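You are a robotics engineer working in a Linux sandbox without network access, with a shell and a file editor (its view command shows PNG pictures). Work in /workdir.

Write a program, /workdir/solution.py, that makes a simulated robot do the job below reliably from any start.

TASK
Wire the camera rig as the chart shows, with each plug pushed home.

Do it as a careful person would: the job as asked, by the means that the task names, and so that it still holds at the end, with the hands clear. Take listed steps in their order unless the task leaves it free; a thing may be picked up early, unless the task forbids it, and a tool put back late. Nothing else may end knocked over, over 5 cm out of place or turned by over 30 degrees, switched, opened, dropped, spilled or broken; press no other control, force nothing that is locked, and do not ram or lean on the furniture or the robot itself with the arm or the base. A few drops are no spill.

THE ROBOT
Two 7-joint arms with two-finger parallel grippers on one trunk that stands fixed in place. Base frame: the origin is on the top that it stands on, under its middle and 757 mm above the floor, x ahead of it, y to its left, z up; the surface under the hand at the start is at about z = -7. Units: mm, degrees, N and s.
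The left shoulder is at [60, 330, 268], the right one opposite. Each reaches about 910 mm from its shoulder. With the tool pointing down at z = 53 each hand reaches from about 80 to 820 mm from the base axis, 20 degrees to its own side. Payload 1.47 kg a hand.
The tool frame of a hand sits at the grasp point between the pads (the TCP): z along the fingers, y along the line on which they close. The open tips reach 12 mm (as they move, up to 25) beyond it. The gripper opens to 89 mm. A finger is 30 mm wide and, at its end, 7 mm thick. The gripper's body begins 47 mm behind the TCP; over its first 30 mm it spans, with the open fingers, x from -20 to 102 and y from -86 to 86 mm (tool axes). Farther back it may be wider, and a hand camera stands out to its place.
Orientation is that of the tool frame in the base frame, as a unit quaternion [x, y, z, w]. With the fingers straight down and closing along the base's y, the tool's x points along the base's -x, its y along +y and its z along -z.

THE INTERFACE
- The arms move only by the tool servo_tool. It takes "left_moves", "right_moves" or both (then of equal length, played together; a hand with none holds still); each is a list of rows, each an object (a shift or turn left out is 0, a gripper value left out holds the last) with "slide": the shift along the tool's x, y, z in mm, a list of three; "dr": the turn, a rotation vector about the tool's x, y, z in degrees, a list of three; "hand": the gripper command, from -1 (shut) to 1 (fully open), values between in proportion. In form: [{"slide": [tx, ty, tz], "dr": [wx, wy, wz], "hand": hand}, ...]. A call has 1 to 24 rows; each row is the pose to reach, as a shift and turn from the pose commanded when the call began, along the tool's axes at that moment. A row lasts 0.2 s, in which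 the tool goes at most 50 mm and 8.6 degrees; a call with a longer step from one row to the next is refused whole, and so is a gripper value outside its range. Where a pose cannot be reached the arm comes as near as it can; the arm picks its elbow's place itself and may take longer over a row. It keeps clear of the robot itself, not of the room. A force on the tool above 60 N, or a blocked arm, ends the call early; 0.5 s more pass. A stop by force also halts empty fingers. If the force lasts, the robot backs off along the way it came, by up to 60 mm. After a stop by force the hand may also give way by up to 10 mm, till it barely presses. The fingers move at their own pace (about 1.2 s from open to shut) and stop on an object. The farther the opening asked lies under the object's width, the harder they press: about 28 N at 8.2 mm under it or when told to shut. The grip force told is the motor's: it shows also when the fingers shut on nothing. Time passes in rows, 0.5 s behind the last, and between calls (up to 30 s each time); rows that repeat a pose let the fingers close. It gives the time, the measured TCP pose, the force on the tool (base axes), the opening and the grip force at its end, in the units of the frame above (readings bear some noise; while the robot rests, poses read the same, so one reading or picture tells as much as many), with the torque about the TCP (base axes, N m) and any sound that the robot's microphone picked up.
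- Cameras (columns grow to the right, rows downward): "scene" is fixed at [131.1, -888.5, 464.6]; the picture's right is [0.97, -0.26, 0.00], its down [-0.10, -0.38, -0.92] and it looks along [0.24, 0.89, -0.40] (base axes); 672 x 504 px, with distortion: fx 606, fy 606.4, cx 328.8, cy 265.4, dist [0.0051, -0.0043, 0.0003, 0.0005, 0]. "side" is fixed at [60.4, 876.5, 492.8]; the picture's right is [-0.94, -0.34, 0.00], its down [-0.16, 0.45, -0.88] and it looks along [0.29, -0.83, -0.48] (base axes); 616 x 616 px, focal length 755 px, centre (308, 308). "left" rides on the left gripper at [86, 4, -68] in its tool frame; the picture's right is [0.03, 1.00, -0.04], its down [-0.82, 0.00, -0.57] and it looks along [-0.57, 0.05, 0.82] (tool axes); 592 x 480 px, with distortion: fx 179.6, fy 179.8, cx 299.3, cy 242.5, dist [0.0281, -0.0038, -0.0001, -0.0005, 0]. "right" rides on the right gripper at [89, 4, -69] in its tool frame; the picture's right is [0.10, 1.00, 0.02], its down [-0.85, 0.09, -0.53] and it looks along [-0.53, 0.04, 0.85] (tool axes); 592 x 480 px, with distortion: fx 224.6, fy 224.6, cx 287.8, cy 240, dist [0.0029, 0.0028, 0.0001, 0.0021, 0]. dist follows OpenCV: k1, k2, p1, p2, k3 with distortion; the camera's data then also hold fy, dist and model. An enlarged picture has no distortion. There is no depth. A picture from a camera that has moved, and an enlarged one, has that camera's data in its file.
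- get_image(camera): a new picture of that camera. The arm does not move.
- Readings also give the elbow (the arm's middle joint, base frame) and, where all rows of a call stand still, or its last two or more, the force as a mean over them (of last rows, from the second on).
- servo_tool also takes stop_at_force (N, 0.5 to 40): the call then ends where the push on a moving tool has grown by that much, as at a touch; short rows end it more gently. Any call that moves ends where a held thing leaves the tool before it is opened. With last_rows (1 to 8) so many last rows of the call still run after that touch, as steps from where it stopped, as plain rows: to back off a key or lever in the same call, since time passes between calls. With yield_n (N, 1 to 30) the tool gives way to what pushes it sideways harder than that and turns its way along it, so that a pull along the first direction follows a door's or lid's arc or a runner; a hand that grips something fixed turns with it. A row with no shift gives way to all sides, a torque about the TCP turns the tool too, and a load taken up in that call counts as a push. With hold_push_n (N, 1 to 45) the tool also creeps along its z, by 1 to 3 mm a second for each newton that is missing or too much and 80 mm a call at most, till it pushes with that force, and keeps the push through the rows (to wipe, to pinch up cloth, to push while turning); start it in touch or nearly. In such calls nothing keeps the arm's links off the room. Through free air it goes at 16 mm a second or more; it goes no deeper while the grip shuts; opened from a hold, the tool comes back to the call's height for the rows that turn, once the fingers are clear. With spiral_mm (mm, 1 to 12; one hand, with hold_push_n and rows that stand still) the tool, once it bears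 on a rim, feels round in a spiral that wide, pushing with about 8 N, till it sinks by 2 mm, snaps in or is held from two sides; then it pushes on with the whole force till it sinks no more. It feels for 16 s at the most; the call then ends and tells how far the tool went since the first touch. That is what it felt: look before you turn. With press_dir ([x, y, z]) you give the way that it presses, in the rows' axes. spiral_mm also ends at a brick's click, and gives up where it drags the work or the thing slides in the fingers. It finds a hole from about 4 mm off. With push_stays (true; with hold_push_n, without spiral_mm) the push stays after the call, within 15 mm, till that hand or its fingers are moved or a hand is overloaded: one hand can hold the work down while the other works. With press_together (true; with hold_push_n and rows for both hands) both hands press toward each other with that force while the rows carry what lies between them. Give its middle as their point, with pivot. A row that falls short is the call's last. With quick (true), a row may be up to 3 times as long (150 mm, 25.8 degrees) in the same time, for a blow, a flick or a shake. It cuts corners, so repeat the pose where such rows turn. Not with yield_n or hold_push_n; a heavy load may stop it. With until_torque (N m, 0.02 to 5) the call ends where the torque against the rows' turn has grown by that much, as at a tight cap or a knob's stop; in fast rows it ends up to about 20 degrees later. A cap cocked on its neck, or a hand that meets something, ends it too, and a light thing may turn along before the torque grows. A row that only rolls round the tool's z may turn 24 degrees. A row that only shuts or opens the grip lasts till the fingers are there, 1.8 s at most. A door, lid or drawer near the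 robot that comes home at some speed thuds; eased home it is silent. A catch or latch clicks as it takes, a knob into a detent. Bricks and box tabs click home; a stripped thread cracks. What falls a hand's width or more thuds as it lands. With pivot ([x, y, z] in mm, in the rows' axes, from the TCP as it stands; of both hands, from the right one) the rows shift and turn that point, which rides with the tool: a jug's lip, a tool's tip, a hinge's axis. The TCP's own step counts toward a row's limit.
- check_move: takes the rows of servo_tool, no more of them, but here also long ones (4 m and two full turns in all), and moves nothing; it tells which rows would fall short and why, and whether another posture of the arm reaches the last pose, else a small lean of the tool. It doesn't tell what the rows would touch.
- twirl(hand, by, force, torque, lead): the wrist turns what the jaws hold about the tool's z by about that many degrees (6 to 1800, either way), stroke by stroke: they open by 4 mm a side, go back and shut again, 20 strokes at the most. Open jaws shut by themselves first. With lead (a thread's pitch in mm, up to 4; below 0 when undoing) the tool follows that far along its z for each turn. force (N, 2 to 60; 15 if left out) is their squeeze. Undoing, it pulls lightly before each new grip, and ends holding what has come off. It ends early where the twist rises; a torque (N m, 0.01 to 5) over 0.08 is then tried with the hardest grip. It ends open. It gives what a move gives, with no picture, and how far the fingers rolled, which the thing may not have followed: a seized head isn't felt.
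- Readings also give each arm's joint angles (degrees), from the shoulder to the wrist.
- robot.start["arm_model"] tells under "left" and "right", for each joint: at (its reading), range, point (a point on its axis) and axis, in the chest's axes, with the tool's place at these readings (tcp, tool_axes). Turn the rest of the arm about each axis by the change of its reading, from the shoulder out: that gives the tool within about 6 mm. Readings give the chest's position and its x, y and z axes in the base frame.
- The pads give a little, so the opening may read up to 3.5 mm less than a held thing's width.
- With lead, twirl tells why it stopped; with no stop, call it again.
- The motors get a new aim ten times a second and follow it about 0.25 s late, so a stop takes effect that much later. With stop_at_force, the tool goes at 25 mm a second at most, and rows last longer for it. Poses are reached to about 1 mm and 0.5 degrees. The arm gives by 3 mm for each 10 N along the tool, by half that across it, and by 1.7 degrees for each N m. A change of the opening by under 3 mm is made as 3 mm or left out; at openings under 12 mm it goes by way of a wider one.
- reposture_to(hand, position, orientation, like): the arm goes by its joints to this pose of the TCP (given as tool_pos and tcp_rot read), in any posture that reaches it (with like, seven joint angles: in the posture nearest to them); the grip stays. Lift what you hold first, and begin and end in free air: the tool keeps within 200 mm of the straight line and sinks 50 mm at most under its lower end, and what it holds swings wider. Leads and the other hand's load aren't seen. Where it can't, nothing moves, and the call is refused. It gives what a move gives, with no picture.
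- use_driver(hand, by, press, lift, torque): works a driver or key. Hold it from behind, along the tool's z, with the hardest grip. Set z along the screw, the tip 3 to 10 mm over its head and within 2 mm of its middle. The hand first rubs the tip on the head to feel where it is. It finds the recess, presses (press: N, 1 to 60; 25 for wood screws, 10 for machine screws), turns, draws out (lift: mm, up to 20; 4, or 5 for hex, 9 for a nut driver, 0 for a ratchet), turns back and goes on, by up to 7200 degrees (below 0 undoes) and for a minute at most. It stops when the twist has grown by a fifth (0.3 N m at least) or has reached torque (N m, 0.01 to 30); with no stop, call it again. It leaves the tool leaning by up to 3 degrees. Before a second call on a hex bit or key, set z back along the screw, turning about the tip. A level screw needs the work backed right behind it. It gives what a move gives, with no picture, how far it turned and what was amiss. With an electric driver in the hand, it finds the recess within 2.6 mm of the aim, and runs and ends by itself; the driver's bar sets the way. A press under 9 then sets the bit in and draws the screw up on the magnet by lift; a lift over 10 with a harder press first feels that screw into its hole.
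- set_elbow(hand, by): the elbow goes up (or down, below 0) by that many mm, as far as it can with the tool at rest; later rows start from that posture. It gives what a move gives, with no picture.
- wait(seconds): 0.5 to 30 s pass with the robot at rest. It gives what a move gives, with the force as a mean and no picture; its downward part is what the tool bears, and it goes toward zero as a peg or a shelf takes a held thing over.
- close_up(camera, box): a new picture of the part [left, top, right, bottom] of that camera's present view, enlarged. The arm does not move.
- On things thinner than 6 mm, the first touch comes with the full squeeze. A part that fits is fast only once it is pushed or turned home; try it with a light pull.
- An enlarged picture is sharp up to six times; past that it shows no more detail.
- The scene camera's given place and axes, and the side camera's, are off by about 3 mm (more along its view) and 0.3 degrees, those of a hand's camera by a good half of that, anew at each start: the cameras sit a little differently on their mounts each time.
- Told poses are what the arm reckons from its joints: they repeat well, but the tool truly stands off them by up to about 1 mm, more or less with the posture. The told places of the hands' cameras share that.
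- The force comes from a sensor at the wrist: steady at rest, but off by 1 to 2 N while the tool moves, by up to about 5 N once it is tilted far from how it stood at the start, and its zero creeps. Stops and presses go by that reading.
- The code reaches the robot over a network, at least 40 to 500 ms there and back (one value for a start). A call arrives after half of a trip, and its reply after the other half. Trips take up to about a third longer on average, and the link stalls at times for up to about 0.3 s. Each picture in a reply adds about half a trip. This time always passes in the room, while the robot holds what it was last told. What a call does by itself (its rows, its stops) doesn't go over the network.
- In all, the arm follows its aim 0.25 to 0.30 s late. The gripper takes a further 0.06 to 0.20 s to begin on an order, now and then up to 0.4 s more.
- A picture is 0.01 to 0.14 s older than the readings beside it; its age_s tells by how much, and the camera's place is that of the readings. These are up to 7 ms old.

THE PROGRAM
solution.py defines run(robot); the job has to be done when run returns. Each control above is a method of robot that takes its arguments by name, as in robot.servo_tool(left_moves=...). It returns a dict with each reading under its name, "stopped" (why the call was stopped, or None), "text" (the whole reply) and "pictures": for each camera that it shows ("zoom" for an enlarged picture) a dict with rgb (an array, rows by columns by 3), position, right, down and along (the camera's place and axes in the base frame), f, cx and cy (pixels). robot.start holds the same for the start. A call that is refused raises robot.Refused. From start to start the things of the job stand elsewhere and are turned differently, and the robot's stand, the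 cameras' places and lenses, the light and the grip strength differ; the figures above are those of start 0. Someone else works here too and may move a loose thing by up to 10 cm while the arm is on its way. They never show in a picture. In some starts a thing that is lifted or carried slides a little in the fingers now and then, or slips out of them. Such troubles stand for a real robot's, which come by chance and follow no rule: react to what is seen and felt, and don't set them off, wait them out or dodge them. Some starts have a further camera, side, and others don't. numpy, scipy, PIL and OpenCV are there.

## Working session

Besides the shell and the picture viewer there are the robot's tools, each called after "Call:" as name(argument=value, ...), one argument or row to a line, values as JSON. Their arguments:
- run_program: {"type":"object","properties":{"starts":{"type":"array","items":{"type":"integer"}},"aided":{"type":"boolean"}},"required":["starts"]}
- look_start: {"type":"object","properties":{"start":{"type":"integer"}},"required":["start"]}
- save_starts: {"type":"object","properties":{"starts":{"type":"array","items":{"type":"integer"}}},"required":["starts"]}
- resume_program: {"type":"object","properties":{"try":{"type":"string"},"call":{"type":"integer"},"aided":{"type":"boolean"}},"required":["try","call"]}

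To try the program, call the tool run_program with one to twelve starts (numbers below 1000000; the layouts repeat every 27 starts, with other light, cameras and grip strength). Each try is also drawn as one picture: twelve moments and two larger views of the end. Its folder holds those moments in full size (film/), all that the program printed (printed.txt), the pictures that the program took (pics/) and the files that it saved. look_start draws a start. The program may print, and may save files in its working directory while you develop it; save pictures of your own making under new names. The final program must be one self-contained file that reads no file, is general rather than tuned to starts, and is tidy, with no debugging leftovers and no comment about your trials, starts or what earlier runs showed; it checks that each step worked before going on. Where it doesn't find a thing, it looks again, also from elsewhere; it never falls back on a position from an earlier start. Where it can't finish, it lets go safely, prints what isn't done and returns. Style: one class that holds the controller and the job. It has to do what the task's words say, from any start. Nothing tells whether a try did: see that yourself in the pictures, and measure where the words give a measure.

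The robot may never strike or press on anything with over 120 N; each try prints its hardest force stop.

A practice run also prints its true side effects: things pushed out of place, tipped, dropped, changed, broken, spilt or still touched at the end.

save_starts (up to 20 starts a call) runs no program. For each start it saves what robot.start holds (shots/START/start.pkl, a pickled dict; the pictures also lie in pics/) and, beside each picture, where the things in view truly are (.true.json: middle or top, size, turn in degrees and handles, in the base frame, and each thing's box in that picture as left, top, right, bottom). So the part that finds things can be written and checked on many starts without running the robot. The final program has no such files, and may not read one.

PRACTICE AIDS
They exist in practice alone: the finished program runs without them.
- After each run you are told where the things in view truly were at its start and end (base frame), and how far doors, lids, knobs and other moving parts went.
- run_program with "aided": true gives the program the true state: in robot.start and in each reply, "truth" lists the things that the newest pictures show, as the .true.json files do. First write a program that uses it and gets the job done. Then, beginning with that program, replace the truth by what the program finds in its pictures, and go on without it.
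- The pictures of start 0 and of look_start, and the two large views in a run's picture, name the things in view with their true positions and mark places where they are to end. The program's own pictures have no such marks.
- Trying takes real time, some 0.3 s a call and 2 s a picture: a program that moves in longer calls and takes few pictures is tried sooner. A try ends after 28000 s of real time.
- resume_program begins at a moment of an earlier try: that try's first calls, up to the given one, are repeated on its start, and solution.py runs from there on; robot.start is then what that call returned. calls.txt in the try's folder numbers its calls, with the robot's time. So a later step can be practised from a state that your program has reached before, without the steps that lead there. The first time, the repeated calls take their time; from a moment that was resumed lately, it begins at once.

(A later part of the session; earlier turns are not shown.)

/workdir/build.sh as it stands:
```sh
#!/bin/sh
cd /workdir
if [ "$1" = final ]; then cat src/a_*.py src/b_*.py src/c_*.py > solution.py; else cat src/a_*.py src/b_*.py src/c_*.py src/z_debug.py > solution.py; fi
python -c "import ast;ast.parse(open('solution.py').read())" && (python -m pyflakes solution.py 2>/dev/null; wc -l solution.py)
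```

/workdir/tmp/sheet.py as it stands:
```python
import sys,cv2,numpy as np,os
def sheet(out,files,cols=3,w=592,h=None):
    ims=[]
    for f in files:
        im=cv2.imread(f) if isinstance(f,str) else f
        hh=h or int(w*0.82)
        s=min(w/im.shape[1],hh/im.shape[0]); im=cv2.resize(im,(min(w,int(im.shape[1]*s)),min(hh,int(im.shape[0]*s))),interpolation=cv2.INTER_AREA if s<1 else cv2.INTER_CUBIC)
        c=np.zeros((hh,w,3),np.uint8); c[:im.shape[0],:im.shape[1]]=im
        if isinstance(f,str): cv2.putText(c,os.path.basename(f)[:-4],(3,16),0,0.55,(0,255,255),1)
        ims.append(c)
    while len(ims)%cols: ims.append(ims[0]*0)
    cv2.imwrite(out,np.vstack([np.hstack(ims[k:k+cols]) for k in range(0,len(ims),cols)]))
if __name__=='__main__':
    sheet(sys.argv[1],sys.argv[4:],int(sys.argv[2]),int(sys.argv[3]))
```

```bash
cd /workdir && cat src/b_plan.py
```

```text
def fit_loose_plug(views, kind, scale, guess):
    """The pose of a plug that may lie raised, tilted or rolled, from one view behind and one beside it."""
    level = fit_plug(views[:1], kind, scale, guess, lattice(span(9, 1), span(3, 1), [0], span(6, 2), [0], [0]),
                     np.array([5, 3, 0.1, 5, 0.1, 0.1]))
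    to_eye = (views[0].position - level.pose[:3]) @ turn(level.pose[3])
    fits = []
    for roll in (0,) if kind.round else (0, 30, -30, 60, -60, 90):
        trials = lattice(span(1.5, 1.5), span(2.4, 1.2), np.arange(0, 22, 3), [0], span(30, 6), [roll])
        trials[:, :2] += np.outer(trials[:, 2], to_eye[:2] / to_eye[2])
        fits.append(fit_plug(views, kind, scale, level.pose, trials, np.array([15, 8, 10, 5, 15, 60])))
        if fits[-1].seen > 0.75:
            break
    return max(fits, key=lambda fit: fit.seen - 0.03 * (abs(fit.pose[5]) > 20))


def trace_cord(plug):
    """Poses (x, y, heading toward the plug) every 5 mm along a plug's cord, as far as it shows."""
    plan = plug.plan
    share = cv2.GaussianBlur(plan.shares[plug.colour], (0, 0), 1.0 / plan.step)
    bends, ahead = span(24, 3.0), lattice(-np.arange(2.5, 21, 2.5), [0])
    path, lost = [flat(shifted(on_plan(plug.plan, plug.pose), -BODY_LENGTH / 2 - BOOT_LENGTH))], 0
    while len(path) < 40 and lost < 4:
        trials = path[-1] + lattice([0], [0], bends)
        support = read(share, cells(plan, placed(trials, ahead))) @ np.linspace(0.22, 0.03, len(ahead))
        best = (support - 0.002 * np.abs(bends)).argmax()
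        lost = lost + 1 if support[best] < 0.2 else 0
        path.append(np.r_[placed(trials[best], ahead)[1], trials[best, 2]])
    return np.array(path[:len(path) - lost])


def find_cord(plan, colour, guess):
    """The stretch of a cord (x, y, heading) that lies nearest to a guess; None if there is none."""
    offsets = lattice(span(12, 0.5), span(20, 4))
    trials = np.c_[placed(guess, offsets[:, :1] * [0, 1]), guess[2] + offsets[:, 1]]
    support = read(plan.shares[colour], cells(plan, placed(trials, lattice(span(14, 2), span(2, 1))))).mean(1)
    best = (support - np.abs(offsets) @ [0.01, 0.002]).argmax()
    return trials[best] if support[best] > 0.45 else None


def on_plan(plan, pose):
    """The pose at which a thing shows in a plan, if it stands higher than the plan's level."""
    ray = pose[:3] - plan.eye
    return make_pose(plan.eye + ray * (plan.corner[2] - plan.eye[2]) / ray[2], pose[3])


def is_left_end(plug, other):
    """Whether a plug is the left one once its lead is laid as a plain U that opens toward the rig."""
    mine, theirs = (cord[:26][-1] for cord in (plug.cord, other.cord))
    chord = heading(theirs - mine)
    return mine[2] - theirs[2] + wrap(chord - mine[2] - 180) + wrap(theirs[2] - chord) > 0


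# ----------------------------------------------------------------------------------- planning

def stretch(hand, pose):
    return float(np.linalg.norm(pose[:2] - SHOULDER[hand]))


def strain(hand, pose):
    """0 for a pose that the arm takes with ease, growing to 1 at the limits of its reach and twist."""
    twist = SIDE[hand] * (pose[3] - heading(pose[:2] - SHOULDER[hand]))
    radius = stretch(hand, pose) - pose[4] * (5.0 if pose[4] > 0 else 2.5)
    return max(0.0, 1 - min((twist - TWIST[0]) / 25, (TWIST[1] - twist) / 25,
                            (radius - REACH[0]) / 25, (REACH[1] - radius) / 120))


def wound(pose, like):
    """The pose with so many whole turns added that its yaw comes nearest to like."""
    return np.r_[pose[:3], wrap(pose[3], like), pose[4:]]


def holds(pose):
    """Each hand that can take a pose, with the pose as that hand's wrist would be wound."""
    ways = [(hand, wound(pose, SIDE[hand] * like)) for hand in HANDS for like in (0, 360)]
    return [(hand, way) for hand, way in ways if strain(hand, way) <= 1]


def waypoints(hand, start, goal, pace):
    """Poses from start to goal, a row apart, on a line that bends round the shoulder."""
    way = goal - start
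    count = int(max(np.linalg.norm(way[:3]) / pace, np.linalg.norm(way[3:]) / 7.0)) + 1
    poses = start + np.outer(np.arange(1, count + 1) / count, way)
    least = min(stretch(hand, start), stretch(hand, goal), REACH[0] + 30)
    for pose in poses:
        pose[:2] = SHOULDER[hand] + (pose[:2] - SHOULDER[hand]) * np.clip(least / stretch(hand, pose), 1, 1.3)
    return list(poses)


def hand_outline(pose, opening):
    """Points on the underside of the fingers, the gripper and its camera at a pose."""
    half, edge = opening / 2, FINGER_WIDTH / 2
    levels = [(-edge, edge, half + FINGER_THICKNESS, 0), (-edge, edge, half + 12, 15), (-edge, edge, half + 20, 30),
              (-edge, edge, 48, 45), (-edge, edge, 64, 60), (-22, 22, 52, 72), (-38, 38, 52, 105),
              (0, 62, 18, 98), (-112, 0, 22, 88)]
    points = np.concatenate([lattice(np.linspace(back, front, 5), np.linspace(-side, side, 7), [height - TIP_REACH])
                             for back, front, side, height in levels])
    return pose[:3] + points @ turn(*pose[3:]).T


def clutter(plan, plug, cord=()):
    """An image of the plan that is 1 on all leads, but for one plug and the given poses of its cord."""
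    image, kind = np.max(list(plan.shares.values()), axis=0), PLUGS[plug.colour]
    pose, end = flat(on_plan(plan, plug.pose)), BODY_LENGTH / 2 + 3
    erase(image, plan, pose, -end, end, kind.width / 2 + 1.0)
    erase(image, plan, pose, 0, end + kind.pin, kind.hole[0] / 2 + 1.0)
    erase(image, plan, pose, -end - BOOT_LENGTH, 0, 4.5)
    for stretch_of_cord in cord:
        erase(image, plan, stretch_of_cord, -4, 4, CORD / 2 + 1.2)
    return image


def covered(image, plan, poses, back, front, sides, step=1.0):
    """The area that is set in an image of the plan, within a rectangle at each of the poses."""
    points = lattice(np.arange(back, front + 0.1, step), np.arange(min(sides), max(sides) + 0.1, step))
    return step * step * read(image, cells(plan, placed(poses, points))).sum(-1)


def landings(plan, plug, cord, grip, width):
    """Ways to put the open fingers down and slide them to a grip, as (cost, pose, opening), best first."""
    leads, strangers = clutter(plan, plug), clutter(plan, plug, cord)
    ways, reach = [], FINGER_WIDTH / 2 + 2
    for ahead, *gaps in lattice(np.arange(-55, 46, 5), [2.0, 4.5], [2.0, 4.5]):
        pose, inner = shifted(grip, ahead), width / 2 + np.array(gaps)
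        under = sum(covered(leads, plan, flat(pose), -reach, reach, side * (edge + np.array([-1, FINGER_THICKNESS + 1])))
                    for side, edge in zip((1, -1), inner))
        between = covered(strangers, plan, flat(pose), -reach, reach, inner * [1, -1])
        cost = under + between + max(0.6 * ahead, -0.3 * ahead) + 5 * (ahead != 0) + 2 * (9 - sum(gaps))
        ways.append((cost, shifted(pose, left=(gaps[0] - gaps[1]) / 2), inner.sum()))
    return sorted(ways, key=lambda way: way[0])


def hanging_loop(ends, ahead):
    """About where a lead comes to lie that is plugged in at both ends, as points seen from above."""
    sag = 290 - 0.5 * np.linalg.norm(ends[0] - ends[1])
    t = np.linspace(0, 1, 60)[:, None]
    loop = ends[0] + (ends[1] - ends[0]) * t * t * (3 - 2 * t) - ahead * (42 + 3 * sag * t * (1 - t))
    return np.vstack([ends[0], loop, ends[1]])[:, :2]


def harm(loop, plugs, others):
    """How much it covers, sweeps and drags another lead if a lead is first brought from plugs to loop."""
    swept = cv2.convexHull(np.vstack([loop] + [plug.cord[:, :2] for plug in plugs]).astype(np.float32))
    cost = 0.0
    for other in others:
        inside = ramp(np.array([cv2.pointPolygonTest(swept, point[:2].tolist(), True) for point in other.cord]), -25, 10)
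        cost += 0.5 * inside[0] + 0.3 * inside.mean() + ramp(np.linalg.norm(loop - other.pose[:2], axis=1).min(), 50, 15)
    for plug in plugs if others else []:
        along = cells(plug.plan, placed(plug.cord, lattice(span(2, 1), [0])))
        hidden = read(plug.plan.shares[others[0].colour], along) * (1 - read(plug.plan.shares[plug.colour], along))
        cost += 0.7 * ramp(hidden.sum(), 1.5, 4)
    return cost


def lead_order(loops, plugs):
    """The order of the leads in which the earlier ones upset the later ones least; slack ones first."""
    costs = {(first, later): harm(loops[first], plugs[first], plugs[later])
             + np.linalg.norm(loops[first][0] - loops[first][-1]) / 300 for first, later in permutations(loops, 2)}
    return min(permutations(loops), key=lambda order: sum(costs[pair] for pair in combinations(order, 2)))
```

```bash
cd /workdir && cat src/c_job.py
```

```text
# ------------------------------------------------------------------------------------ the job

class RigWirer:
    """Drives the robot and does the job."""

    def __init__(self, robot):
        self.robot = robot
        self.reading = robot.start
        self.first_views = {hand: make_view(robot.start["pictures"][hand], *self.tool(hand)) for hand in HANDS}
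        self.mounts = {hand: np.zeros(6) for hand in HANDS}
        self.origin, self.yaw, self.scale = np.zeros(3), 0.0, 1.0
        self.sockets = []
        self.snapped = False
        self.phantoms = []

    # Readings and motion.

    def tool(self, hand):
        return (np.array(self.reading[f"{hand}_tool_pos"], float),
                Rotation.from_quat(self.reading[f"{hand}_tcp_rot"]).as_matrix())

    def pose(self, hand):
        tcp, tool = self.tool(hand)
        wrist = heading(tcp[:2] - SHOULDER[hand]) + SIDE[hand] * (self.reading[f"{hand}_joint angles"][6] + 180)
        return wound(make_pose(tcp, *angles(tool @ FINGERS_DOWN)), wrist)

    def force(self, hand):
        """The force on the tool, in the rig's axes."""
        return np.array(self.reading[f"{hand}_ft_force"]) @ turn(self.yaw)

    def opening(self, hand):
        return self.reading[f"{hand}_gripper_width"]

    def servo(self, hand, rows, **options):
        self.reading = self.robot.servo_tool(**{f"{hand}_moves": rows}, **options)
        self.snapped |= "heard: snap" in self.reading["text"]

    def rows(self, hand, poses):
        tcp, tool = self.tool(hand)
        return [{"slide": ((pose[:3] - tcp) @ tool).tolist(),
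                 "dr": Rotation.from_matrix(tool.T @ turn(*pose[3:]) @ FINGERS_DOWN).as_rotvec(degrees=True).tolist()}
                for pose in poses]

    def move(self, hand, *goals, pace=38.0, **options):
        """Goes through the goals and tells whether the hand got to the last one."""
        path = [self.pose(hand)]
        for goal in goals:
            path += waypoints(hand, path[-1], goal, pace)
        for first in range(1, len(path), 22):
            self.servo(hand, self.rows(hand, path[first:first + 22]), **options)
            off = self.pose(hand) - path[first:first + 22][-1]
            if self.reading["stopped"] or np.linalg.norm(off[:3]) > 4 or np.linalg.norm(off[3:]) > 1.0:
                return not self.reading["stopped"] and np.abs(self.pose(hand) - path[-1]).max() < 3
        return True

    def can_reach(self, hand, *poses):
        return "fall short" not in self.robot.check_move(**{f"{hand}_moves": self.rows(hand, poses)})["text"]

    def set_fingers(self, hand, opening):
        self.servo(hand, [{"hand": float(np.clip(2 * opening / FULL_OPENING - 1, -1, 1))}])

    def travel(self, hand, goal):
        """Takes an empty hand over everything on the table to a pose."""
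        start, high = self.pose(hand), self.origin[2] + HOVER_HEIGHT
        over = [at_height(pose, high) for pose in (start, goal) if pose[2] < high - 5]
        return self.move(hand, *over, goal)

    def park(self, hand):
        aside = make_pose([280, SIDE[hand] * 590, 280], SIDE[hand] * 60)
        if np.linalg.norm(self.pose(hand)[:3] - aside[:3]) > 20:
            self.travel(hand, aside)

    def bring(self, hand, goal):
        self.park(OTHER[hand])
        return self.travel(hand, goal)

    # Looking.

    def picture(self, hand, points=None):
        """A view from a hand's camera, enlarged on the points if any are given."""
        tcp, tool = self.tool(hand)
        if points is None:
            picture = self.robot.get_image(camera=hand)["pictures"][hand]
        else:
            first = self.first_views[hand]
            pixels = project(first, first.tcp + (points - tcp) @ tool @ first.tool.T)
            size = np.array(first.rgb.shape[1::-1]) - 1
            low = np.clip(pixels.min(0), 0, size - 30)
            box = np.r_[low, np.clip(pixels.max(0), low + 30, size)].round().astype(int).tolist()
            picture = self.robot.close_up(camera=hand, box=box)["pictures"]["zoom"]
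        return remount(make_view(picture, tcp, tool), self.mounts[hand])

    def from_rig(self, points):
        return self.origin + np.asarray(points, float) @ turn(self.yaw).T

    def in_rig(self, points):
        return (points - self.origin) @ turn(self.yaw)

    def rig_pose(self, depth, across, height, pitch=0.0):
        return make_pose(self.from_rig([depth, across, height]), self.yaw, pitch)

    def is_mat(self, points):
        """Which points lie on the free mat between the rig and the robot's feet."""
        x, beside_foot = points[..., 0], np.abs(np.abs(points[..., 1]) - SHOULDER["left"][1]) > 90
        return (self.in_rig(points)[..., 0] < -4) & ((x > 150) | beside_foot & (x > 40))

    def find_rig(self):
        """Finds the rig roughly, from high above."""
        for ahead, aside, height in ((440, 180, 350), (390, 150, 400), (480, 230, 380)):
            for hand in sorted(HANDS, key=lambda hand: SIDE[hand] * self.pose(hand)[1]):
                self.move(hand, make_pose([ahead, SIDE[hand] * aside, height], 0, 10))
            score, origin, yaw = rough_rig([self.picture(hand) for hand in HANDS])
            if score > 0.7:
                self.origin, self.yaw = origin, yaw
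                return True
        return False

    def calibrate(self, hand):
        """Finds how the hand's camera sits, from its open fingers against the mat."""
        for depth, across in ((-160, 240), (-130, 330), (-200, 170)):
            self.move(hand, self.rig_pose(depth, SIDE[hand] * across, 200, -20))
            tcp, tool = self.tool(hand)
            view = self.picture(hand, tcp + lattice([-17, 17], [-56, 56], [-20, 16]) @ tool.T)
            error = mount_error(view, self.opening(hand))
            if error is not None:
                self.mounts[hand] = error
                return

    def face_views(self, hand, stands, across, back):
        """Views of a stretch of the rig's face from two places in front of it."""
        views = []
        for stand in stands:
            self.move(hand, self.rig_pose(-70 - back, SIDE[hand] * stand, 95 + back, 20))
            views.append(self.picture(hand, self.from_rig(lattice([0], SIDE[hand] * np.array(across), [5, 60]))))
        return views

    def measure_side(self, hand):
        """Measures the controller's sockets and those of the devices on this hand's side."""
        self.park(OTHER[hand])
        for back in (0, 15, 30):
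            ports = fit_ports(self.face_views(hand, (-45, 65), (-130, 130), back), self.origin, self.yaw)
            if ports:
                break
        else:
            return
        self.origin, self.yaw, self.scale = ports.places.mean(0) - SOCKET_HEIGHT * UP, ports.yaw, ports.scale
        devices = {row: None for row, place in enumerate(DEVICE_PLACES) if SIDE[hand] * place > 0}
        for back in (0, 15, 30):
            missing = [row for row, place in devices.items() if place is None]
            views = self.face_views(hand, (240 - back, 350), (170, 420), back) if missing else []
            for row in missing:
                guess = self.from_rig([0, DEVICE_PLACES[row], SOCKET_HEIGHT])
                devices[row] = fit_device_socket(views, guess, turn(self.yaw) * self.scale, SOCKET_KINDS[row])
        for row, place in devices.items():
            if place is not None:
                self.sockets += [Record(name=names[row], colour=list(PLUGS)[row], place=where, filled=False)
                                 for names, where in ((DEVICE_NAMES, place), (PORT_NAMES, ports.places[row]))]

    def overview(self, hand, aside=150.0, depth=-120.0):
        """A plan of the mat on this hand's side, without the plugs that are home."""
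        middle = self.in_rig(np.array([self.from_rig([depth, 0, 0])[0], 0, 0]))[1]
        self.bring(hand, self.rig_pose(depth, middle + SIDE[hand] * aside, 380, -9))
        edges = middle + SIDE[hand] * np.array([[-170, 230], [190, 600]])
        views = [self.picture(hand, self.from_rig(lattice([depth - 220, depth + 110], across, [0]))) for across in edges]
        plan = make_plan(views, self.origin + BODY_HEIGHT / 2 * UP, self.yaw, (depth - 280, 0),
                         (edges.min(), edges.max()), 0.8, self.is_mat)
        for socket in self.sockets:
            if socket.filled:
                erase(plan.shares[socket.colour], plan, flat(on_plan(plan, self.home_pose(socket))), -30, 20, 14)
        return plan

    def loose_plugs(self, plan, colour):
        """What looks like a lead's loose plugs in a plan, each with the run of its cord."""
        shunned = [plug.pose for plug in self.phantoms if plug.colour == colour]
        plugs = [plug for plug in find_plugs(plan, colour, self.scale)
                 if plug.score > 1.2 or all(distance(plug.pose, pose) > 12 for pose in shunned)]
        for plug in plugs:
            plug.cord = trace_cord(plug)
        return plugs[:len(self.open_sockets(colour))]

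    def search(self, colour):
        """Looks from one place after another till a lead's loose plugs are found."""
        sockets, plugs = self.open_sockets(colour), []
        near = "left" if self.in_rig(sockets[0].place)[1] > 0 else "right"
        for aside, depth in ((150, -120), (40, -220), (380, -100)):
            for hand in (near, OTHER[near]):
                for plug in self.loose_plugs(self.overview(hand, aside, depth), colour):
                    if all(distance(old.pose, plug.pose) > 11 or old.score < plug.score for old in plugs):
                        plugs = [old for old in plugs if distance(old.pose, plug.pose) > 11] + [plug]
                plugs = sorted(plugs, key=lambda plug: -plug.score)[:len(sockets)]
                if len(plugs) == len(sockets) and plugs[-1].score > 0.95:
                    return plugs
            if plugs:
                break
        return plugs

    def view_of(self, hand, pose):
        return self.picture(hand, pose[:3] + lattice([-85, 60], [-50, 50], [0]) @ turn(pose[3]).T)

    def close_plan(self, view, pose):
        level = at_height(pose, self.origin[2] + BODY_HEIGHT / 2)
        return make_plan([view], level[:3], pose[3], (-100, 75), (-80, 80), 0.5, self.is_mat)

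    def close_look(self, hand, plug):
        """The plug under the hand as it lies now, exactly and with what is round it; None if it isn't there."""
        views = [self.view_of(hand, plug.pose)]
        self.move(hand, min((shifted(self.pose(hand), left=side) for side in (-80, 80)),
                            key=lambda pose: strain(hand, pose) + self.in_rig(pose[:3])[0] / 200))
        views.append(self.view_of(hand, plug.pose))
        plan = self.close_plan(views[0], plug.pose)
        near = [other for other in find_plugs(plan, plug.colour, self.scale) if distance(other.pose, plug.pose) < 25]
        for guess in sorted(near, key=lambda other: distance(other.pose, plug.pose))[:1] + [plug]:
            fit = fit_loose_plug(views, PLUGS[plug.colour], self.scale, guess.pose)
            if fit.seen > 0.3:
                if abs(fit.pose[4]) < 4 and fit.pose[2] < plan.corner[2] + 2.5:
                    fit.pose[:5] = on_plan(plan, fit.pose)[:5]
                return Record(colour=plug.colour, pose=fit.pose, plan=plan)
        return None

    def look_in_hand(self, way, kind):
        """How the plug sits in the fingers: its middle and tip in the hand's axes and its pitch; None if unclear."""
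        pose = self.pose(way.hand)
        axes = turn(*pose[3:])
        guess = make_pose(pose[:3] + axes @ way.middle, *pose[3:])
        view = self.picture(way.hand, guess[:3] + lattice([-40, 60], [-15, 15], [0]) @ axes.T)
        fit = fit_plug([view], kind, self.scale, guess, lattice(span(12, 1), [0], span(4, 2), [0], span(24, 3), [0]),
                       np.array([4, 0.5, 1.2, 1, 6, 2]), held=True)
        middle = (fit.pose[:3] - pose[:3]) @ axes
        tip = middle + turn(*fit.change[3:])[:, 0] * (BODY_LENGTH / 2 + kind.pin) * self.scale
        return Record(middle=middle, tip=tip, pitch=fit.change[4]) if fit.seen > 0.3 else None

    def gap(self, hand, socket):
        """How far the plug stands out of its socket, as seen from above; None if there is none."""
        home, kind = self.home_pose(socket), PLUGS[socket.colour]
        view = self.picture(hand, home[:3] + lattice([-60, 20], [-30, 30], [0]) @ turn(self.yaw).T)
        fit = fit_plug([view], kind, self.scale, home, lattice(np.arange(-kind.pin, 4), span(2, 1), *[[0]] * 4),
                       np.array([10, 2, 0.3, 2, 1, 2]))
        return -fit.change[0] if fit.seen > 0.25 else None

    # Choosing how to take a plug.

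    def open_sockets(self, colour):
        """A lead's sockets that have no plug yet, from right to left."""
        return sorted((socket for socket in self.sockets if socket.colour == colour and not socket.filled),
                      key=lambda socket: self.in_rig(socket.place)[1])

    def home_pose(self, socket):
        return shifted(make_pose(socket.place, self.yaw), -BODY_LENGTH / 2 * self.scale)

    def seat_pose(self, socket, like):
        """The hand's pose with a well held plug home in the socket, wound like the given pose."""
        return wound(shifted(self.home_pose(socket), -GRIP_BACK, up=GRIP_HEIGHT - BODY_HEIGHT / 2), like[3])

    def on_mat(self, pose, opening):
        """The pose at the height at which the hand all but touches the mat."""
        return shifted(pose, up=self.origin[2] + GRIP_HEIGHT - TIP_REACH - hand_outline(pose, opening)[:, 2].min())

    def body_grip(self, lying):
        """The hand's pose for the body of a plug, tilted as that is."""
        pitch = np.clip(lying[4], -25, 15)
        pose = make_pose(lying[:3] + turn(lying[3], pitch) @ [-GRIP_BACK, 0, GRIP_HEIGHT - BODY_HEIGHT / 2 - 2],
                         lying[3], pitch)
        return at_height(pose, max(pose[2], self.on_mat(pose, 0)[2]))

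    def corner_grip(self, lying):
        """The pose of a hand that leans ahead, to get at a plug near the robot with its fingers' corners."""
        return self.on_mat(make_pose(lying[:3], lying[3], -20), 0)

    def cord_grip(self, cord):
        return make_pose([*cord[:2], self.origin[2] + TIP_REACH], cord[2])

    def clears_rig(self, pose, opening):
        """Whether the hand can come straight down to a pose, past the rig and the seated plugs."""
        depth, across, height = self.in_rig(hand_outline(pose, opening)).T
        hit = (depth > -5) & (height < 88) | (depth > 15) & (np.abs(across) > 250) & (height < 118)
        for socket in self.sockets:
            if socket.filled:
                reach = np.where(depth > -BODY_LENGTH - 4, PLUGS[socket.colour].width / 2 + 2, 5)
                hit |= (depth > -45) & (np.abs(across - self.in_rig(socket.place)[1]) < reach) & (height < 42)
        return not hit.any()

    def ways_to_take(self, plug, socket, shun_body=False):
        """Ways to take a plug, best first: by its body if it can be, else by a corner or by its cord."""
        grips = [(0, self.body_grip(plug.pose), "body"), (4, self.corner_grip(plug.pose), "corner")]
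        strangers = clutter(plug.plan, plug, plug.cord)
        for k in range(4, min(len(plug.cord), 30), 2):
            crowd = covered(strangers, plug.plan, plug.cord[k], -18, 18, (-17, 17))
            grips.append((7 - 9 * shun_body + 0.1 * k + crowd / 40, self.cord_grip(plug.cord[k]), "cord"))
        ways = []
        for cost, grip, part in grips:
            for hand, pose in holds(grip) if self.clears_rig(grip, PLUGS[plug.colour].width + 4) else []:
                onward = strain(hand, self.seat_pose(socket, pose))
                direct = part == "body" and onward <= 1
                effort = strain(hand, pose) + abs(pose[3]) / 900 + stretch(hand, pose) / 1000
                ways.append(Record(hand=hand, grip=pose, part=part, direct=direct, roll=0.0,
                                   cost=cost + effort + (onward if direct else 2.5)))
        return sorted(ways, key=lambda way: way.cost)

    def free_place(self, way, plug, socket):
        """A pose in which the hand can lay the plug down in the clear, for a grip that reaches the socket."""
        spots = self.from_rig(lattice(np.arange(-255, -70, 20), np.arange(-460, 461, 20), [0]))
        places = np.concatenate([np.c_[spots[:, :2], np.full(len(spots), self.yaw + off)] for off in (0, -30, 30)])
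        costs = covered(clutter(plug.plan, plug, plug.cord), plug.plan, places, -40, 30, (-30, 30), 2.0)
        costs += np.abs(np.linalg.norm(places[:, :2] - plug.pose[:2], axis=1) - 80) * 0.4
        costs += np.abs(places[:, 2] - self.yaw) + 0.5 * np.linalg.norm(places[:, :2] - socket.place[:2], axis=1)
        offset = (way.grip - plug.pose)[:3] @ turn(plug.pose[3])
        for x, y, yaw in places[np.argsort(costs)[:600]]:
            lying = make_pose([x, y, plug.pose[2]], yaw)
            pose = make_pose(lying[:3] + turn(yaw) @ offset, way.grip[3] + wrap(yaw - plug.pose[3]),
                             way.grip[4] * (way.part == "corner"), way.roll)
            pose = self.on_mat(pose, WIDE_OPENING)
            onward = [max(strain(hand, grip) + 0.5, strain(hand, self.seat_pose(socket, grip)))
                      for hand, grip in holds(self.body_grip(lying))]
            if strain(way.hand, pose) < 0.8 and min(onward, default=2) <= 1 and self.clears_rig(pose, WIDE_OPENING):
                return pose
        return way.grip

    # Handling a plug.

    def fetch(self, plug, socket, shun_body):
        """Grips a plug or its cord in the best way that works, and gives that way; None if it missed."""
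        kind = PLUGS[plug.colour]
        for way in self.ways_to_take(plug, socket, shun_body)[:8]:
            if not self.bring(way.hand, at_height(way.grip, self.origin[2] + HOVER_HEIGHT)):
                continue
            if way.part == "cord":
                plan = self.close_plan(self.view_of(way.hand, shifted(way.grip, up=-TIP_REACH)), way.grip)
                found = find_cord(plan, plug.colour, flat(way.grip))
                if found is None:
                    continue
                exact, grip, width = plug, self.cord_grip(found), CORD + 4
                cord = [flat(shifted(grip, ahead)) for ahead in span(20, 5)]
            else:
                exact = self.close_look(way.hand, plug)
                if exact is None:
                    self.phantoms.append(plug)
                    return None
                plan, cord, roll = exact.plan, trace_cord(exact), np.radians(exact.pose[5]) * (not kind.round)
                grip = self.body_grip(exact.pose) if way.part == "body" else self.corner_grip(exact.pose)
                width = (kind.width * abs(np.cos(roll)) + BODY_HEIGHT * abs(np.sin(roll))) * self.scale
            way.grip = wound(grip, way.grip[3])
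            options = [option[1:] for option in landings(plan, exact, cord, way.grip, width)]
            landing, opening = next((option for option in options if self.clears_rig(*option)), (None, None))
            if landing is None or not self.can_reach(way.hand, shifted(landing, up=60), landing, way.grip):
                continue
            if not self.grip(way, landing, opening, kind):
                return None
            tcp, tool = self.tool(way.hand)
            way.middle = (exact.pose[:3] - tcp) @ tool @ FINGERS_DOWN * [1, 0, 1]
            start = (landing - way.grip)[:3] @ turn(landing[3])[:, 0] + FINGER_WIDTH / 2
            end = max(GRIP_BACK + BODY_LENGTH / 2 + kind.pin, start)
            crossed = covered(clutter(plan, exact, cord), plan, flat(way.grip), start, end, (-16, 16)) > 40
            way.back_out = kind.pin + 18 if crossed and way.part == "body" else 0
            if way.part != "cord" and self.opening(way.hand) < kind.width - 3:
                way.direct, way.roll = False, -50 * np.sign(exact.pose[5])
            return way
        return None

    def grip(self, way, landing, opening, kind):
        """Puts the open fingers down, slides them along the lead to the grip and shuts them."""
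        hand = way.hand
        self.set_fingers(hand, opening)
        self.move(hand, at_height(landing, self.pose(hand)[2]), shifted(landing, up=60), shifted(landing, up=22))
        self.move(hand, landing, pace=2.5, stop_at_force=TOUCH_FORCE)
        raised = max(0.0, self.pose(hand)[2] - landing[2])
        if raised < 4.5:
            ahead = (way.grip - landing)[:3] @ turn(landing[3])[:, 0]
            if abs(ahead) > 1:
                self.move(hand, shifted(landing, ahead, up=raised), pace=5.0, stop_at_force=SNAG_FORCE)
            self.set_fingers(hand, 0)
            widths = np.array([CORD - 1] if way.part == "cord" else [kind.width, BODY_HEIGHT]) * self.scale
            if np.abs(widths - self.opening(hand)).min() < 1.8:
                return True
        self.let_go(hand, max(opening, self.opening(hand) + 6))
        return False

    def let_go(self, hand, opening):
        self.set_fingers(hand, opening)
        pose = self.pose(hand)
        self.move(hand, pose + np.r_[turn(*pose[3:])[:, 2] * 20, 0, 0, 0], pace=5.0, stop_at_force=2 * SNAG_FORCE)
        self.move(hand, at_height(self.pose(hand), self.origin[2] + HOVER_HEIGHT))

    def off_rig(self, pose, room):
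        """The pose drawn back from the rig so far that there is that much room ahead of it."""
        return pose - np.r_[turn(self.yaw)[:, 0], 0, 0, 0] * max(0, self.in_rig(pose[:3])[0] + room)

    def draw_out(self, way, plug):
        """Slides a plug that was just gripped out from under cords and away from the rig."""
        start = self.pose(way.hand)
        lying = shifted(plug.pose, -way.back_out)
        goal = shifted(start + self.off_rig(lying, 70) - plug.pose, up=4)
        while strain(way.hand, goal) > 1 and distance(start, goal) > 2:
            goal = start + 0.7 * (goal - start)
        if distance(start, goal) > 2:
            self.move(way.hand, goal, pace=10.0, stop_at_force=SNAG_FORCE)

    def carry(self, hand, goal):
        """Takes what the hand holds over the other leads to a pose; gives up if the lead is caught."""
        high, rest = max(self.origin[2] + CARRY_HEIGHT, goal[2]), self.force(hand)
        for _ in range(3):
            if self.move(hand, at_height(self.pose(hand), high), at_height(goal, high), goal, pace=20.0,
                         stop_at_force=SNAG_FORCE):
                return self.opening(hand) > 1.0
            if self.opening(hand) < 1.0 or np.linalg.norm(self.force(hand) - rest) > SNAG_FORCE:
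                break
        return False

    def lay_down(self, hand, place):
        """Puts what the hand holds on the mat, at the place if the lead reaches there, and lets go."""
        if self.opening(hand) > 1.0:
            self.carry(hand, shifted(place, up=12))
            pose = self.off_rig(self.pose(hand), 75)
            self.move(hand, pose, shifted(self.on_mat(pose, WIDE_OPENING), up=1.5), pace=4.0, stop_at_force=SNAG_FORCE)
        self.let_go(hand, WIDE_OPENING)

    def push(self, hand, socket, line):
        """Pushes along a pose's line step by step, giving way to side forces, till the plug snaps home."""
        rest = self.force(hand)
        for _ in range(30):
            force, pose = self.force(hand) - rest, self.pose(hand)
            room = ((socket.place - hand_outline(pose, 0)[:35]) @ turn(self.yaw))[:, 0].min()
            if self.snapped or -force[0] > PUSH_FORCE or room < 2.5:
                break
            step = np.clip(force * [0, 0.12, 0.3], -2, 2) + [3.0 if -force[0] < 30 else 2.0, 0, 0]
            self.servo(hand, self.rows(hand, [make_pose(pose[:3] + turn(self.yaw) @ step, *line[3:])]))
        for _ in range(3):
            force = self.force(hand) - rest
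            if np.linalg.norm(force) > 6:
                step = turn(self.yaw) @ (force * [0.22, 0.12, 0.25] + [0, 0, 0.08 * force[0]])
                self.servo(hand, self.rows(hand, [make_pose(self.pose(hand)[:3] + step, *line[3:])]))
        return self.snapped

    def insert(self, way, socket):
        """Brings the held plug to the socket, feels it in and pushes till it snaps."""
        hand, kind, seat = way.hand, PLUGS[socket.colour], self.seat_pose(socket, way.grip)
        stages = [shifted(seat, -kind.pin - back) for back in (55, 45, 35, 25, 15)]
        stage = next((pose for pose in stages if stretch(hand, pose) > REACH[0]), stages[-1])
        if not self.carry(hand, stage):
            return False
        self.snapped = False
        for _ in range(3):
            held = self.look_in_hand(way, kind)
            if held is None or not -20 < held.pitch < 12 or not 3 < held.middle[0] < 20:
                return False
            pitch = max(-held.pitch, -6) if abs(held.pitch) > 4 else 0.0
            mouth = make_pose(socket.place - turn(seat[3], pitch) @ held.tip, seat[3], pitch)
            self.move(hand, shifted(mouth, -6), pace=10.0, stop_at_force=SNAG_FORCE)
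            self.move(hand, shifted(mouth, -4), shifted(mouth, 1), pace=1.0, stop_at_force=TOUCH_FORCE)
            inward = turn(self.yaw)[:, 0] @ self.tool(hand)[1]
            self.servo(hand, [{}] * 3, hold_push_n=SNAG_FORCE, spiral_mm=4, press_dir=inward.tolist())
            if self.push(hand, socket, mouth):
                return True
            self.move(hand, shifted(self.pose(hand), -kind.pin - 5), stage, pace=5.0)
        return False

    def plug_in(self, plug, socket, shun_body):
        """One go at bringing a loose plug home, or else to a place from which that can be done."""
        way = self.fetch(plug, socket, shun_body)
        if way is None:
            return
        self.draw_out(way, plug)
        if way.direct and self.insert(way, socket):
            self.let_go(way.hand, PLUGS[plug.colour].width + 10)
            socket.filled = self.gap(way.hand, socket) is not None
        else:
            self.lay_down(way.hand, self.free_place(way, plug, socket))

    # The job.

    def next_move(self, plugs, sockets):
        """The plug to take next and its socket, so that the lead is spread out and not crossed."""
        if len(plugs) < 2:
            return plugs[0], min(sockets, key=lambda socket: distance(socket.place, plugs[0].pose))
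        right, left = plugs[::-1] if is_left_end(*plugs) else plugs

        def cost(plug, socket, other, side):
            apart = side * (self.in_rig(socket.place) - self.in_rig(other.pose[:3]))[1]
            effort = min((way.cost for way in self.ways_to_take(plug, socket)), default=30)
            return 12 * effort - min(apart, 130) + 0.2 * max(0, distance(socket.place, other.pose) - 250)

        return min([(right, sockets[0], left, -1), (left, sockets[1], right, 1)], key=lambda move: cost(*move))[:2]

    def wire(self, colour):
        """Brings both plugs of a lead home, in a few goes each."""
        self.phantoms, goes = [], 0
        while goes < 5 and self.open_sockets(colour):
            plugs = self.search(colour)
            if not plugs:
                return
            plug, socket = self.next_move(plugs, self.open_sockets(colour))
            self.plug_in(plug, socket, goes == 3)
            goes = 0 if socket.filled else goes + 1

    def choose_order(self):
        plans = [self.overview(hand) for hand in HANDS[::-1]]
        loops, plugs = {}, {}
        for device, port in zip(self.sockets[::2], self.sockets[1::2]):
            loops[device.colour] = hanging_loop((device.place, port.place), turn(self.yaw)[:, 0])
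            plugs[device.colour] = max((self.loose_plugs(plan, device.colour) for plan in plans), key=len)
        return lead_order(loops, plugs)

    def run(self):
        if self.find_rig():
            for hand in HANDS:
                self.calibrate(hand)
            for hand in HANDS:
                self.measure_side(hand)
            for colour in self.choose_order():
                self.wire(colour)
        for hand in HANDS:
            self.park(hand)
        print("Not plugged in:", [(socket.colour, socket.name) for socket in self.sockets if not socket.filled])


def run(robot):
    RigWirer(robot).run()
```

```bash
cd /workdir && cat src/z_debug.py tmp/brief.py tmp/lg.sh tmp/show.py tmp/dev.py
```

```text
# ===== development layer =====
import pickle as _pk, time as _time, traceback as _tb
np.set_printoptions(precision=1, suppress=True, linewidth=250)
_D = dict(call=0, ev=[], t=0.0, truth=None, job=None, log=None)

def _log(*a):
    if _D['log'] is None: _D['log'] = open('log.txt', 'w')
    print(f"[{_D['call']} {_D['t']:.0f}]", *a, file=_D['log'], flush=True)

def _fmt(x):
    if isinstance(x, Record):
        return '{' + ' '.join(f'{k}={_fmt(v)}' for k, v in vars(x).items() if k not in ('plan', 'seen_from', 'cord', 'axes', 'rgb', 'shares', 'points', 'view')) + '}'
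    if isinstance(x, (list, tuple)): return '[' + ', '.join(_fmt(v) for v in x) + ']'
    if isinstance(x, (float, np.floating)): return f'{x:.2f}'
    return ' '.join(str(x).split())

class _Spy:
    def __init__(s, robot): s._r = robot; s.start = robot.start; s.Refused = robot.Refused
    def __getattr__(s, name):
        def call(**kw):
            _D['call'] += 1
            try: r = getattr(s._r, name)(**kw)
            except Exception as e:
                _log('REFUSED', name, e); raise
            if r.get('time') is not None: _D['t'] = r['time']
            for p in r.get('pictures', {}).values(): p['call'] = _D['call']
            if r.get('pictures'): _D['truth'] = r.get('truth')
            if name == 'check_move' and 'short' in r['text']: _log('   check', r['text'][:300].replace('\n', ' '))
            if name in ('servo_tool', 'reposture_to', 'wait'):
                h = kw.get('hand') or ('left' if 'left_moves' in kw else 'right')
                extra = [l[:110] for l in r['text'].split('\n') if not l.startswith(('left_', 'right_', 'chest', 'time', 'stops so far')) and 'joints allow' not in l]
                _log('   .', h[0], len(kw.get(h + '_moves', [])), {k: v for k, v in kw.items() if k in ('stop_at_force', 'hold_push_n', 'spiral_mm')} or '',
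                     r[h + '_tool_pos'], 'F', r[h + '_ft_force'], 'w', r[h + '_gripper_width'], r[h + '_gripper_force'], 'J', [round(a) for a in r[h + '_joint angles']], *extra)
            return r
        return call

def _lite(v): return Record(**{k: x for k, x in vars(v).items() if k != 'rgb'})
_make_view, _make_plan, _fit_plug, _landings = make_view, make_plan, fit_plug, landings
def make_view(p, *a):
    v = _make_view(p, *a); v.call = p.get('call', 0); return v
def _rig():
    j = _D['job']; return Record(origin=j.origin, yaw=j.yaw, scale=j.scale, sockets=[Record(**vars(s)) for s in j.sockets])
def make_plan(views, *a):
    _D['ev'].append(dict(tag='plan', call=_D['call'], views=[_lite(v) for v in views], args=a[:-1], rig=_rig(), truth=_D['truth'], where=_D['where'][-1])); return _make_plan(views, *a)
def _true(pose, kind, scale, guess):
    T = [t for t in _D['truth'] or [] if 'plug' in t['name']]; off = scale * (kind.pin - 10.3) / 2
    c = pose[:3] + turn(*pose[3:])[:, 0] * off
    T = [t for t in T if np.linalg.norm(t['centre'] - c) < 11]
    if T:
        t = min(T, key=lambda t: np.linalg.norm(t['centre'] - c)); dy = wrap(t.get('yaw', 0) + 90 - guess[3])
        return np.r_[(t['centre'] - guess[:3]) @ turn(*guess[3:]) - [off, 0, 0], dy, t.get('tilt', 90) - 90 - guess[4]]
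def _record(views, kind, scale, guess, f, held=False):
    tr = _true(f.pose, kind, scale, guess)
    _log('  fit', _D['where'][-1], np.r_[(f.pose - guess)[:3] @ turn(*guess[3:]), wrap((f.pose - guess)[3:])], f'{f.seen:.2f}', 'true', tr)
    _D['ev'].append(dict(tag='fit', call=_D['call'], views=[_lite(v) for v in views], kind=kind, scale=scale, guess=guess, fit=Record(pose=f.pose.copy(), seen=f.seen), true=tr, where=_D['where'][-1], colour=_D.get('colour')))
def fit_plug(views, kind, scale, guess, trials, doubt, held=False):
    f = _fit_plug(views, kind, scale, guess, trials, doubt, held)
    if _D['where'][-1] != 'close_look': _record(views, kind, scale, guess, f)
    return f
_fit_loose_plug = fit_loose_plug
def fit_loose_plug(views, kind, scale, guess):
    f = _fit_loose_plug(views, kind, scale, guess); _record(views, kind, scale, guess, f); return f
def landings(plan, plug, cord, grip, width):
    w = _landings(plan, plug, cord, grip, width)
    _log('  landing', round(w[0][0]), (w[0][1] - grip)[:3] @ turn(grip[3]), round(w[0][2] - width, 1))
    _D['ev'].append(dict(tag='landing', call=_D['call'], way=w[0], grip=grip)); return w
_D['where'] = ['']
def _wrap(name, show_args, show_result):
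    fn = getattr(RigWirer, name, None)
    if fn is None: return
    def method(self, *a, **k):
        if name == 'wire': _D['colour'] = a[0]
        if show_args: _log('>', name, _fmt(a))
        _D['where'].append(name); r = fn(self, *a, **k); _D['where'].pop()
        if show_result: _log('<', name, _fmt(r))
        if name == 'plug_in': _pk.dump(_D['ev'], open('ev.pkl', 'wb'))
        return r
    setattr(RigWirer, name, method)
for _n in ('overview',): _wrap(_n, 0, 0)
for _n in ('wire', 'plug_in', 'lay_down', 'press_home'): _wrap(_n, 1, 0)
for _n in ('search', 'close_look', 'look_in_hand', 'gap', 'fetch', 'grip', 'carry', 'insert', 'choose_order', 'free_place', 'read_chart', 'push'): _wrap(_n, 0, 1)

def run(robot):
    t = _time.time(); c = _time.process_time(); job = _D['job'] = RigWirer(_Spy(robot))
    try: job.run()
    except Exception: print(_tb.format_exc()[-700:]); _log(_tb.format_exc())
    _log('END', _fmt(_rig()), job.mounts, 'real', round(_time.time() - t), 'cpu', round(_time.process_time() - c))
    _pk.dump(_D['ev'], open('ev.pkl', 'wb'))
import sys,re
for run in sys.argv[1:]:
    print('==',run); line=''
    for l in open(run+'/log.txt'):
        m=re.match(r'\[(\d+) (\d+)\] (.*)',l)
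        if not m: continue
        n,t,b=m.groups()
        if b.startswith('> plug_in') or b.startswith('> press_home'):
            if line: print(line)
            g=re.search(r'colour=(\w+) pose=\[\s*(\S+ \S+) \S+ (\S+).*?\] score=([\d.]+).*name=(.*?) colour',b)
            line=f'{n} {g[1][:3]}({",".join(str(round(float(a))) for a in g[2].split()[:2])},{float(g[3]):.0f}) {g[4]}>{g[5][:8]}' if g else f'{n} PRESS {b[12:40]}'
        elif b.startswith('  fit'):
            g=re.match(r'  fit (\w+) \[(.*?)\] (\S+) true (.*)',b); c=[float(a) for a in g[2].split()]
            tr=[float(a) for a in g[4].strip('[]').split()] if g[4]!='None' else None
            if g[1]=='close_look': line+=f' c{g[3][1:]}'+(f'(z{c[2]:.0f},p{c[4]:.0f},r{c[5]:.0f})'+(f'T(z{tr[2]:.0f},p{tr[4]:.0f})' if tr else '') if max(abs(c[2])/2.5,abs(c[4])/4,abs(c[5])/12,abs(tr[4])/4 if tr else 0)>1 else '')
            elif g[1]=='gap': line+=f' gap{-c[0]:.1f}/{g[3][1:]}'
            else: line+=f' H({c[0]:.0f},{c[2]:.0f},{c[4]:.0f}){g[3][1:]}'+(f'T({tr[0]:.0f},{tr[2]:.0f},{tr[4]:.0f})' if tr else '')
        elif b.startswith('  landing'):
            g=re.match(r'  landing (\d+) \[\s*(\S+)',b)
            if int(g[1])>0: line+=f' L{g[1]}@{float(g[2]):.0f}'
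        elif b.startswith('< fetch'):
            g=re.search(r'hand=(\w).*grip=\[(.*?)\] part=(\w+).*direct=(\w)',b)
            line+=' MISS' if not g else ' '+g[1].upper()+('b' if abs(float(g[2].split()[3]))>200 else '')+('' if g[3]=='body' else '-'+g[3])+('' if 'roll=0.00' in b else '-ROLL')+('' if 'back_out=0' in b else '-out')+('' if g[4]=='T' else '-reloc')
        elif re.match(r'< (carry|grip|insert|push) False',b): line+=' !'+b.split()[1]
        elif b.startswith('   check'): line+=' !check'
        elif b.startswith('   .'):
            if 'hold_push' in b:
                g=re.search(r'touch: \[(.*?)\]',b); line+=' P('+(','.join(str(round(float(a))) for a in g[1].split(',')) if g else '')+')'
            if 'heard' in b: line+=' '+re.search(r'heard: (\w+)',b)[1]
            if 'out of reach' in b: line+=' !reach'
            if re.search('above|exceed|blocked|60 N',b): line+=' !FORCE'
            if re.search('left the|slip|slid',b): line+=' !slip'
        elif b.startswith('END'): print(line); line=''; print('t',t,b[-20:])
        elif b.startswith('< choose_order'): print(b)
        elif b.startswith('REFUSED'): line+=' REFUSED'
    if line: print(line)
#!/bin/bash
# lg.sh run from to
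d=$(printf "/workdir/runs/%03d_start%s" ${1%.*} ${1#*.})
awk -F'[][ ]' -v a=$2 -v b=$3 '$2>=a && $2<=b' $d/log.txt | sed -E "s/(left|right) joints allow a turn[^]]*\]//; s/stops so far[^N]*N//; s/$([ -z "$4" ] && echo 'J \[[^]]*\]' || echo ZZZ)//; s/'stop_at_force': //; s/ +/ /g; s/\((left|right) hand\): //; s/the force on the tool changed by as much as was asked.*/FORCE/; s/the (left|right) tool went since the first touch/went/; s/, / /g" | cut -c1-210
exec(open('/workdir/tmp/dev.py').read())
# usage: show.py out cols w h run:call[mode],...   modes: p plan, l labels, f fit, r raw
out,cols,w,h=sys.argv[1],*map(int,sys.argv[2:5]); ims=[]
for a in sys.argv[5:]:
    k,cs=a.split(':'); run=rundir(k); E=events(run)
    for c in cs.split(','):
        mode=c[-1]; n=int(c[:-1])
        if mode=='r':
            n=min(picmap(run),key=lambda c:abs(c-n)); f=picmap(run)[n]; im=cv2.imread(f); im=np.clip(im*min(2.2,90/im.mean()),0,255).astype(np.uint8)
            if 'scene' not in f and 'side' not in f: im=im[::-1,::-1].copy()
        elif mode in 'fg':
            e=min((e for e in E if e['tag']=='fit'),key=lambda e:abs(e['call']-n)); n=e['call']
            im=drawfit(full(run,e['views'][-(mode=='g')]),e['kind'],e['scale'],e['fit'])[::-1,::-1].copy()
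        else:
            e=min((e for e in E if e['tag']=='plan' and (e['where']=='overview')==(mode in 'pl')),key=lambda e:abs(e['call']-n)); n=e['call']
            plan,V=replan(run,e); P=[p for c in PLUGS for p in find_plugs(plan,c,e['rig'].scale)]
            im=drawplan(plan,P if mode in 'pc' else (),V if mode in 'pc' else None)
            if mode=='l':
                for p in P:
                    for q in cells(plan,trace_cord(p)): cv2.circle(im,tuple(q.astype(int).tolist()),1,(255,255,0),-1)
            for L in E:
                if L['tag']=='landing' and L['call']==e['call']:
                    _,pose,op=L['way'][:3]
                    for s in(-1,1):
                        q=cells(plan,placed(pose[[0,1,3]],np.array([[-15.5,s*op/2],[15.5,s*op/2],[15.5,s*(op/2+7)],[-15.5,s*(op/2+7)]])))
                        cv2.polylines(im,[q.astype(np.int32)],True,(0,128,255),1)
            im=up(im)
        s=min(w/im.shape[1],h/im.shape[0]); cv2.putText(im,f'{k}:{n}',(3,int(16/s)),0,0.55/s,(0,255,255),max(1,int(1.3/s))); ims.append(im)
sheet('/workdir/tmp/'+out+'.png',ims,cols,w,h)
import sys,time,glob,os,pickle,json; sys.path.insert(0,'/workdir/tmp'); sys.path.insert(0,'/workdir/src')
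import numpy as np, cv2
from sheet import sheet
np.set_printoptions(precision=2,suppress=True,linewidth=200)
for f in sorted(glob.glob('/workdir/src/[a-c]_*.py')): exec(compile(open(f).read(),f,'exec'))
BGR={'red':(0,0,255),'blue':(255,80,0),'black':(200,0,200),'green':(0,220,0),'white':(255,255,255),'yellow':(0,230,255)}
def old(e):
    v=e['view']; return Record(rgb=v['rgb'],position=v['pos'],axes=v['axes'],focal=np.diag(v['K'])[:2],centre=v['K'][:2,2],dist=v['dist'],tcp=e['pose'][0],tool=e['pose'][1])
def olddata(run): return pickle.load(open(run+'/data.pkl','rb'))
def up(im): return np.ascontiguousarray(im.transpose(1,0,2)[::-1,::-1])
def drawplan(plan,plugs=(),labels=False):
    im=np.clip(plan.rgb[:,:,::-1]*(110/plan.rgb.mean()),0,255).astype(np.uint8).copy()
    if labels:
        im=np.clip(sum(plan.shares[c][...,None]*np.array(BGR[c]) for c in BGR)+40*plan.seen[...,None],0,255).astype(np.uint8).copy()
    for p in plugs:
        k=PLUGS[p.colour]; w=k.width/2
        o=np.array([[16+k.pin,0],[16,0],[16,w],[-16,w],[-16,-w],[16,-w],[16,0]])
        q=cells(plan,placed(flat(p.pose)[None],o))[0]
        cv2.polylines(im,[(q*16).astype(np.int32)],False,(255,255,0),1,cv2.LINE_AA,4)
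    return im
def drawplan(plan,plugs=(),views=None):
    if views is None:
        im=np.clip(sum(plan.shares[c][...,None]*np.array(BGR[c]) for c in BGR)+30,0,255).astype(np.uint8).copy()
    else:
        im=np.zeros(plan.points.shape,np.uint8)
        for v in views:
            c,s=rectify(v,plan.points)
            if s.any(): im[s]=np.clip(c[s][:,::-1]*(110/c[s].mean()),0,255)
    for p in plugs:
        k=PLUGS[p.colour]; w=k.width/2
        o=np.array([[16+k.pin,0],[16,0],[16,w],[-16,w],[-16,-w],[16,-w],[16,0]])
        q=cells(plan,placed(flat(p.pose)[None],o))[0]
        cv2.polylines(im,[(q*16).astype(np.int32)],False,(255,255,0),1,cv2.LINE_AA,4)
    return im
def drawfit(v,kind,scale,f,text='',crop=None):
    im=np.clip(v.rgb[:,:,::-1]*min(2.2,90/v.rgb.mean()),0,255).astype(np.uint8).copy()
    P,N=plug_outline(v,kind,scale,f.pose[:3],turn(*f.pose[3:])); Q=project(v,f.pose[:3]+P@turn(*f.pose[3:]).T)
    for q in Q: cv2.circle(im,tuple(int(a) for a in (q*16)),12,(0,255,255),-1,cv2.LINE_AA,4)
    if crop:
        c=Q.mean(0); r=int(np.abs(Q-c).max()*crop); im=cv2.resize(cv2.getRectSubPix(im,(2*r,2*r),(float(c[0]),float(c[1]))),(400,400))
    for k,t in enumerate(text.split('\n')): cv2.putText(im,t,(3,28+30*k),0,0.95,(255,255,255),2)
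    return im
def rundir(k):
    a,b=k.split('.'); return f'/workdir/runs/{int(a):03d}_start{b}'
def events(run): return pickle.load(open(run+'/ev.pkl','rb'))
def full(run,v):
    v=Record(**vars(v)); f=glob.glob(f'{run}/pics/{v.call:03d}_*.png'); v.rgb=cv2.imread(f[0])[:,:,::-1].copy(); return v
def jobof(rig):
    j=RigWirer.__new__(RigWirer); j.__dict__.update(vars(rig)); j.phantoms=[]; return j
def replan(run,e):
    V=[full(run,v) for v in e['views']]; return make_plan(V,*e['args'],jobof(e['rig']).is_mat),V
import functools
@functools.lru_cache(None)
def picmap(run):
    F=sorted((f for f in glob.glob(run+'/pics/*.png') if not os.path.basename(f).startswith('000') and f.split('_')[-1] in('zoom.png','left.png','right.png')),key=lambda f:int(os.path.basename(f).split('_')[0]))
    C=[int(l.split()[0]) for l in open(run+'/calls.txt') if 'close_up' in l or 'get_image' in l]
    if len(F)!=len(C): print('picture count',len(F),len(C))
    return dict(zip(C,F))
def full(run,v):
    v=Record(**vars(v)); v.rgb=cv2.imread(picmap(run)[v.call])[:,:,::-1].copy(); return v
```

```bash
cd /workdir && sed -i 's/if abs(held.pitch) > 4 else 0.0/if not -7 < held.pitch < 3 else 0.0/' src/c_job.py && ./build.sh && nproc
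```

```text
1272 solution.py
2
```

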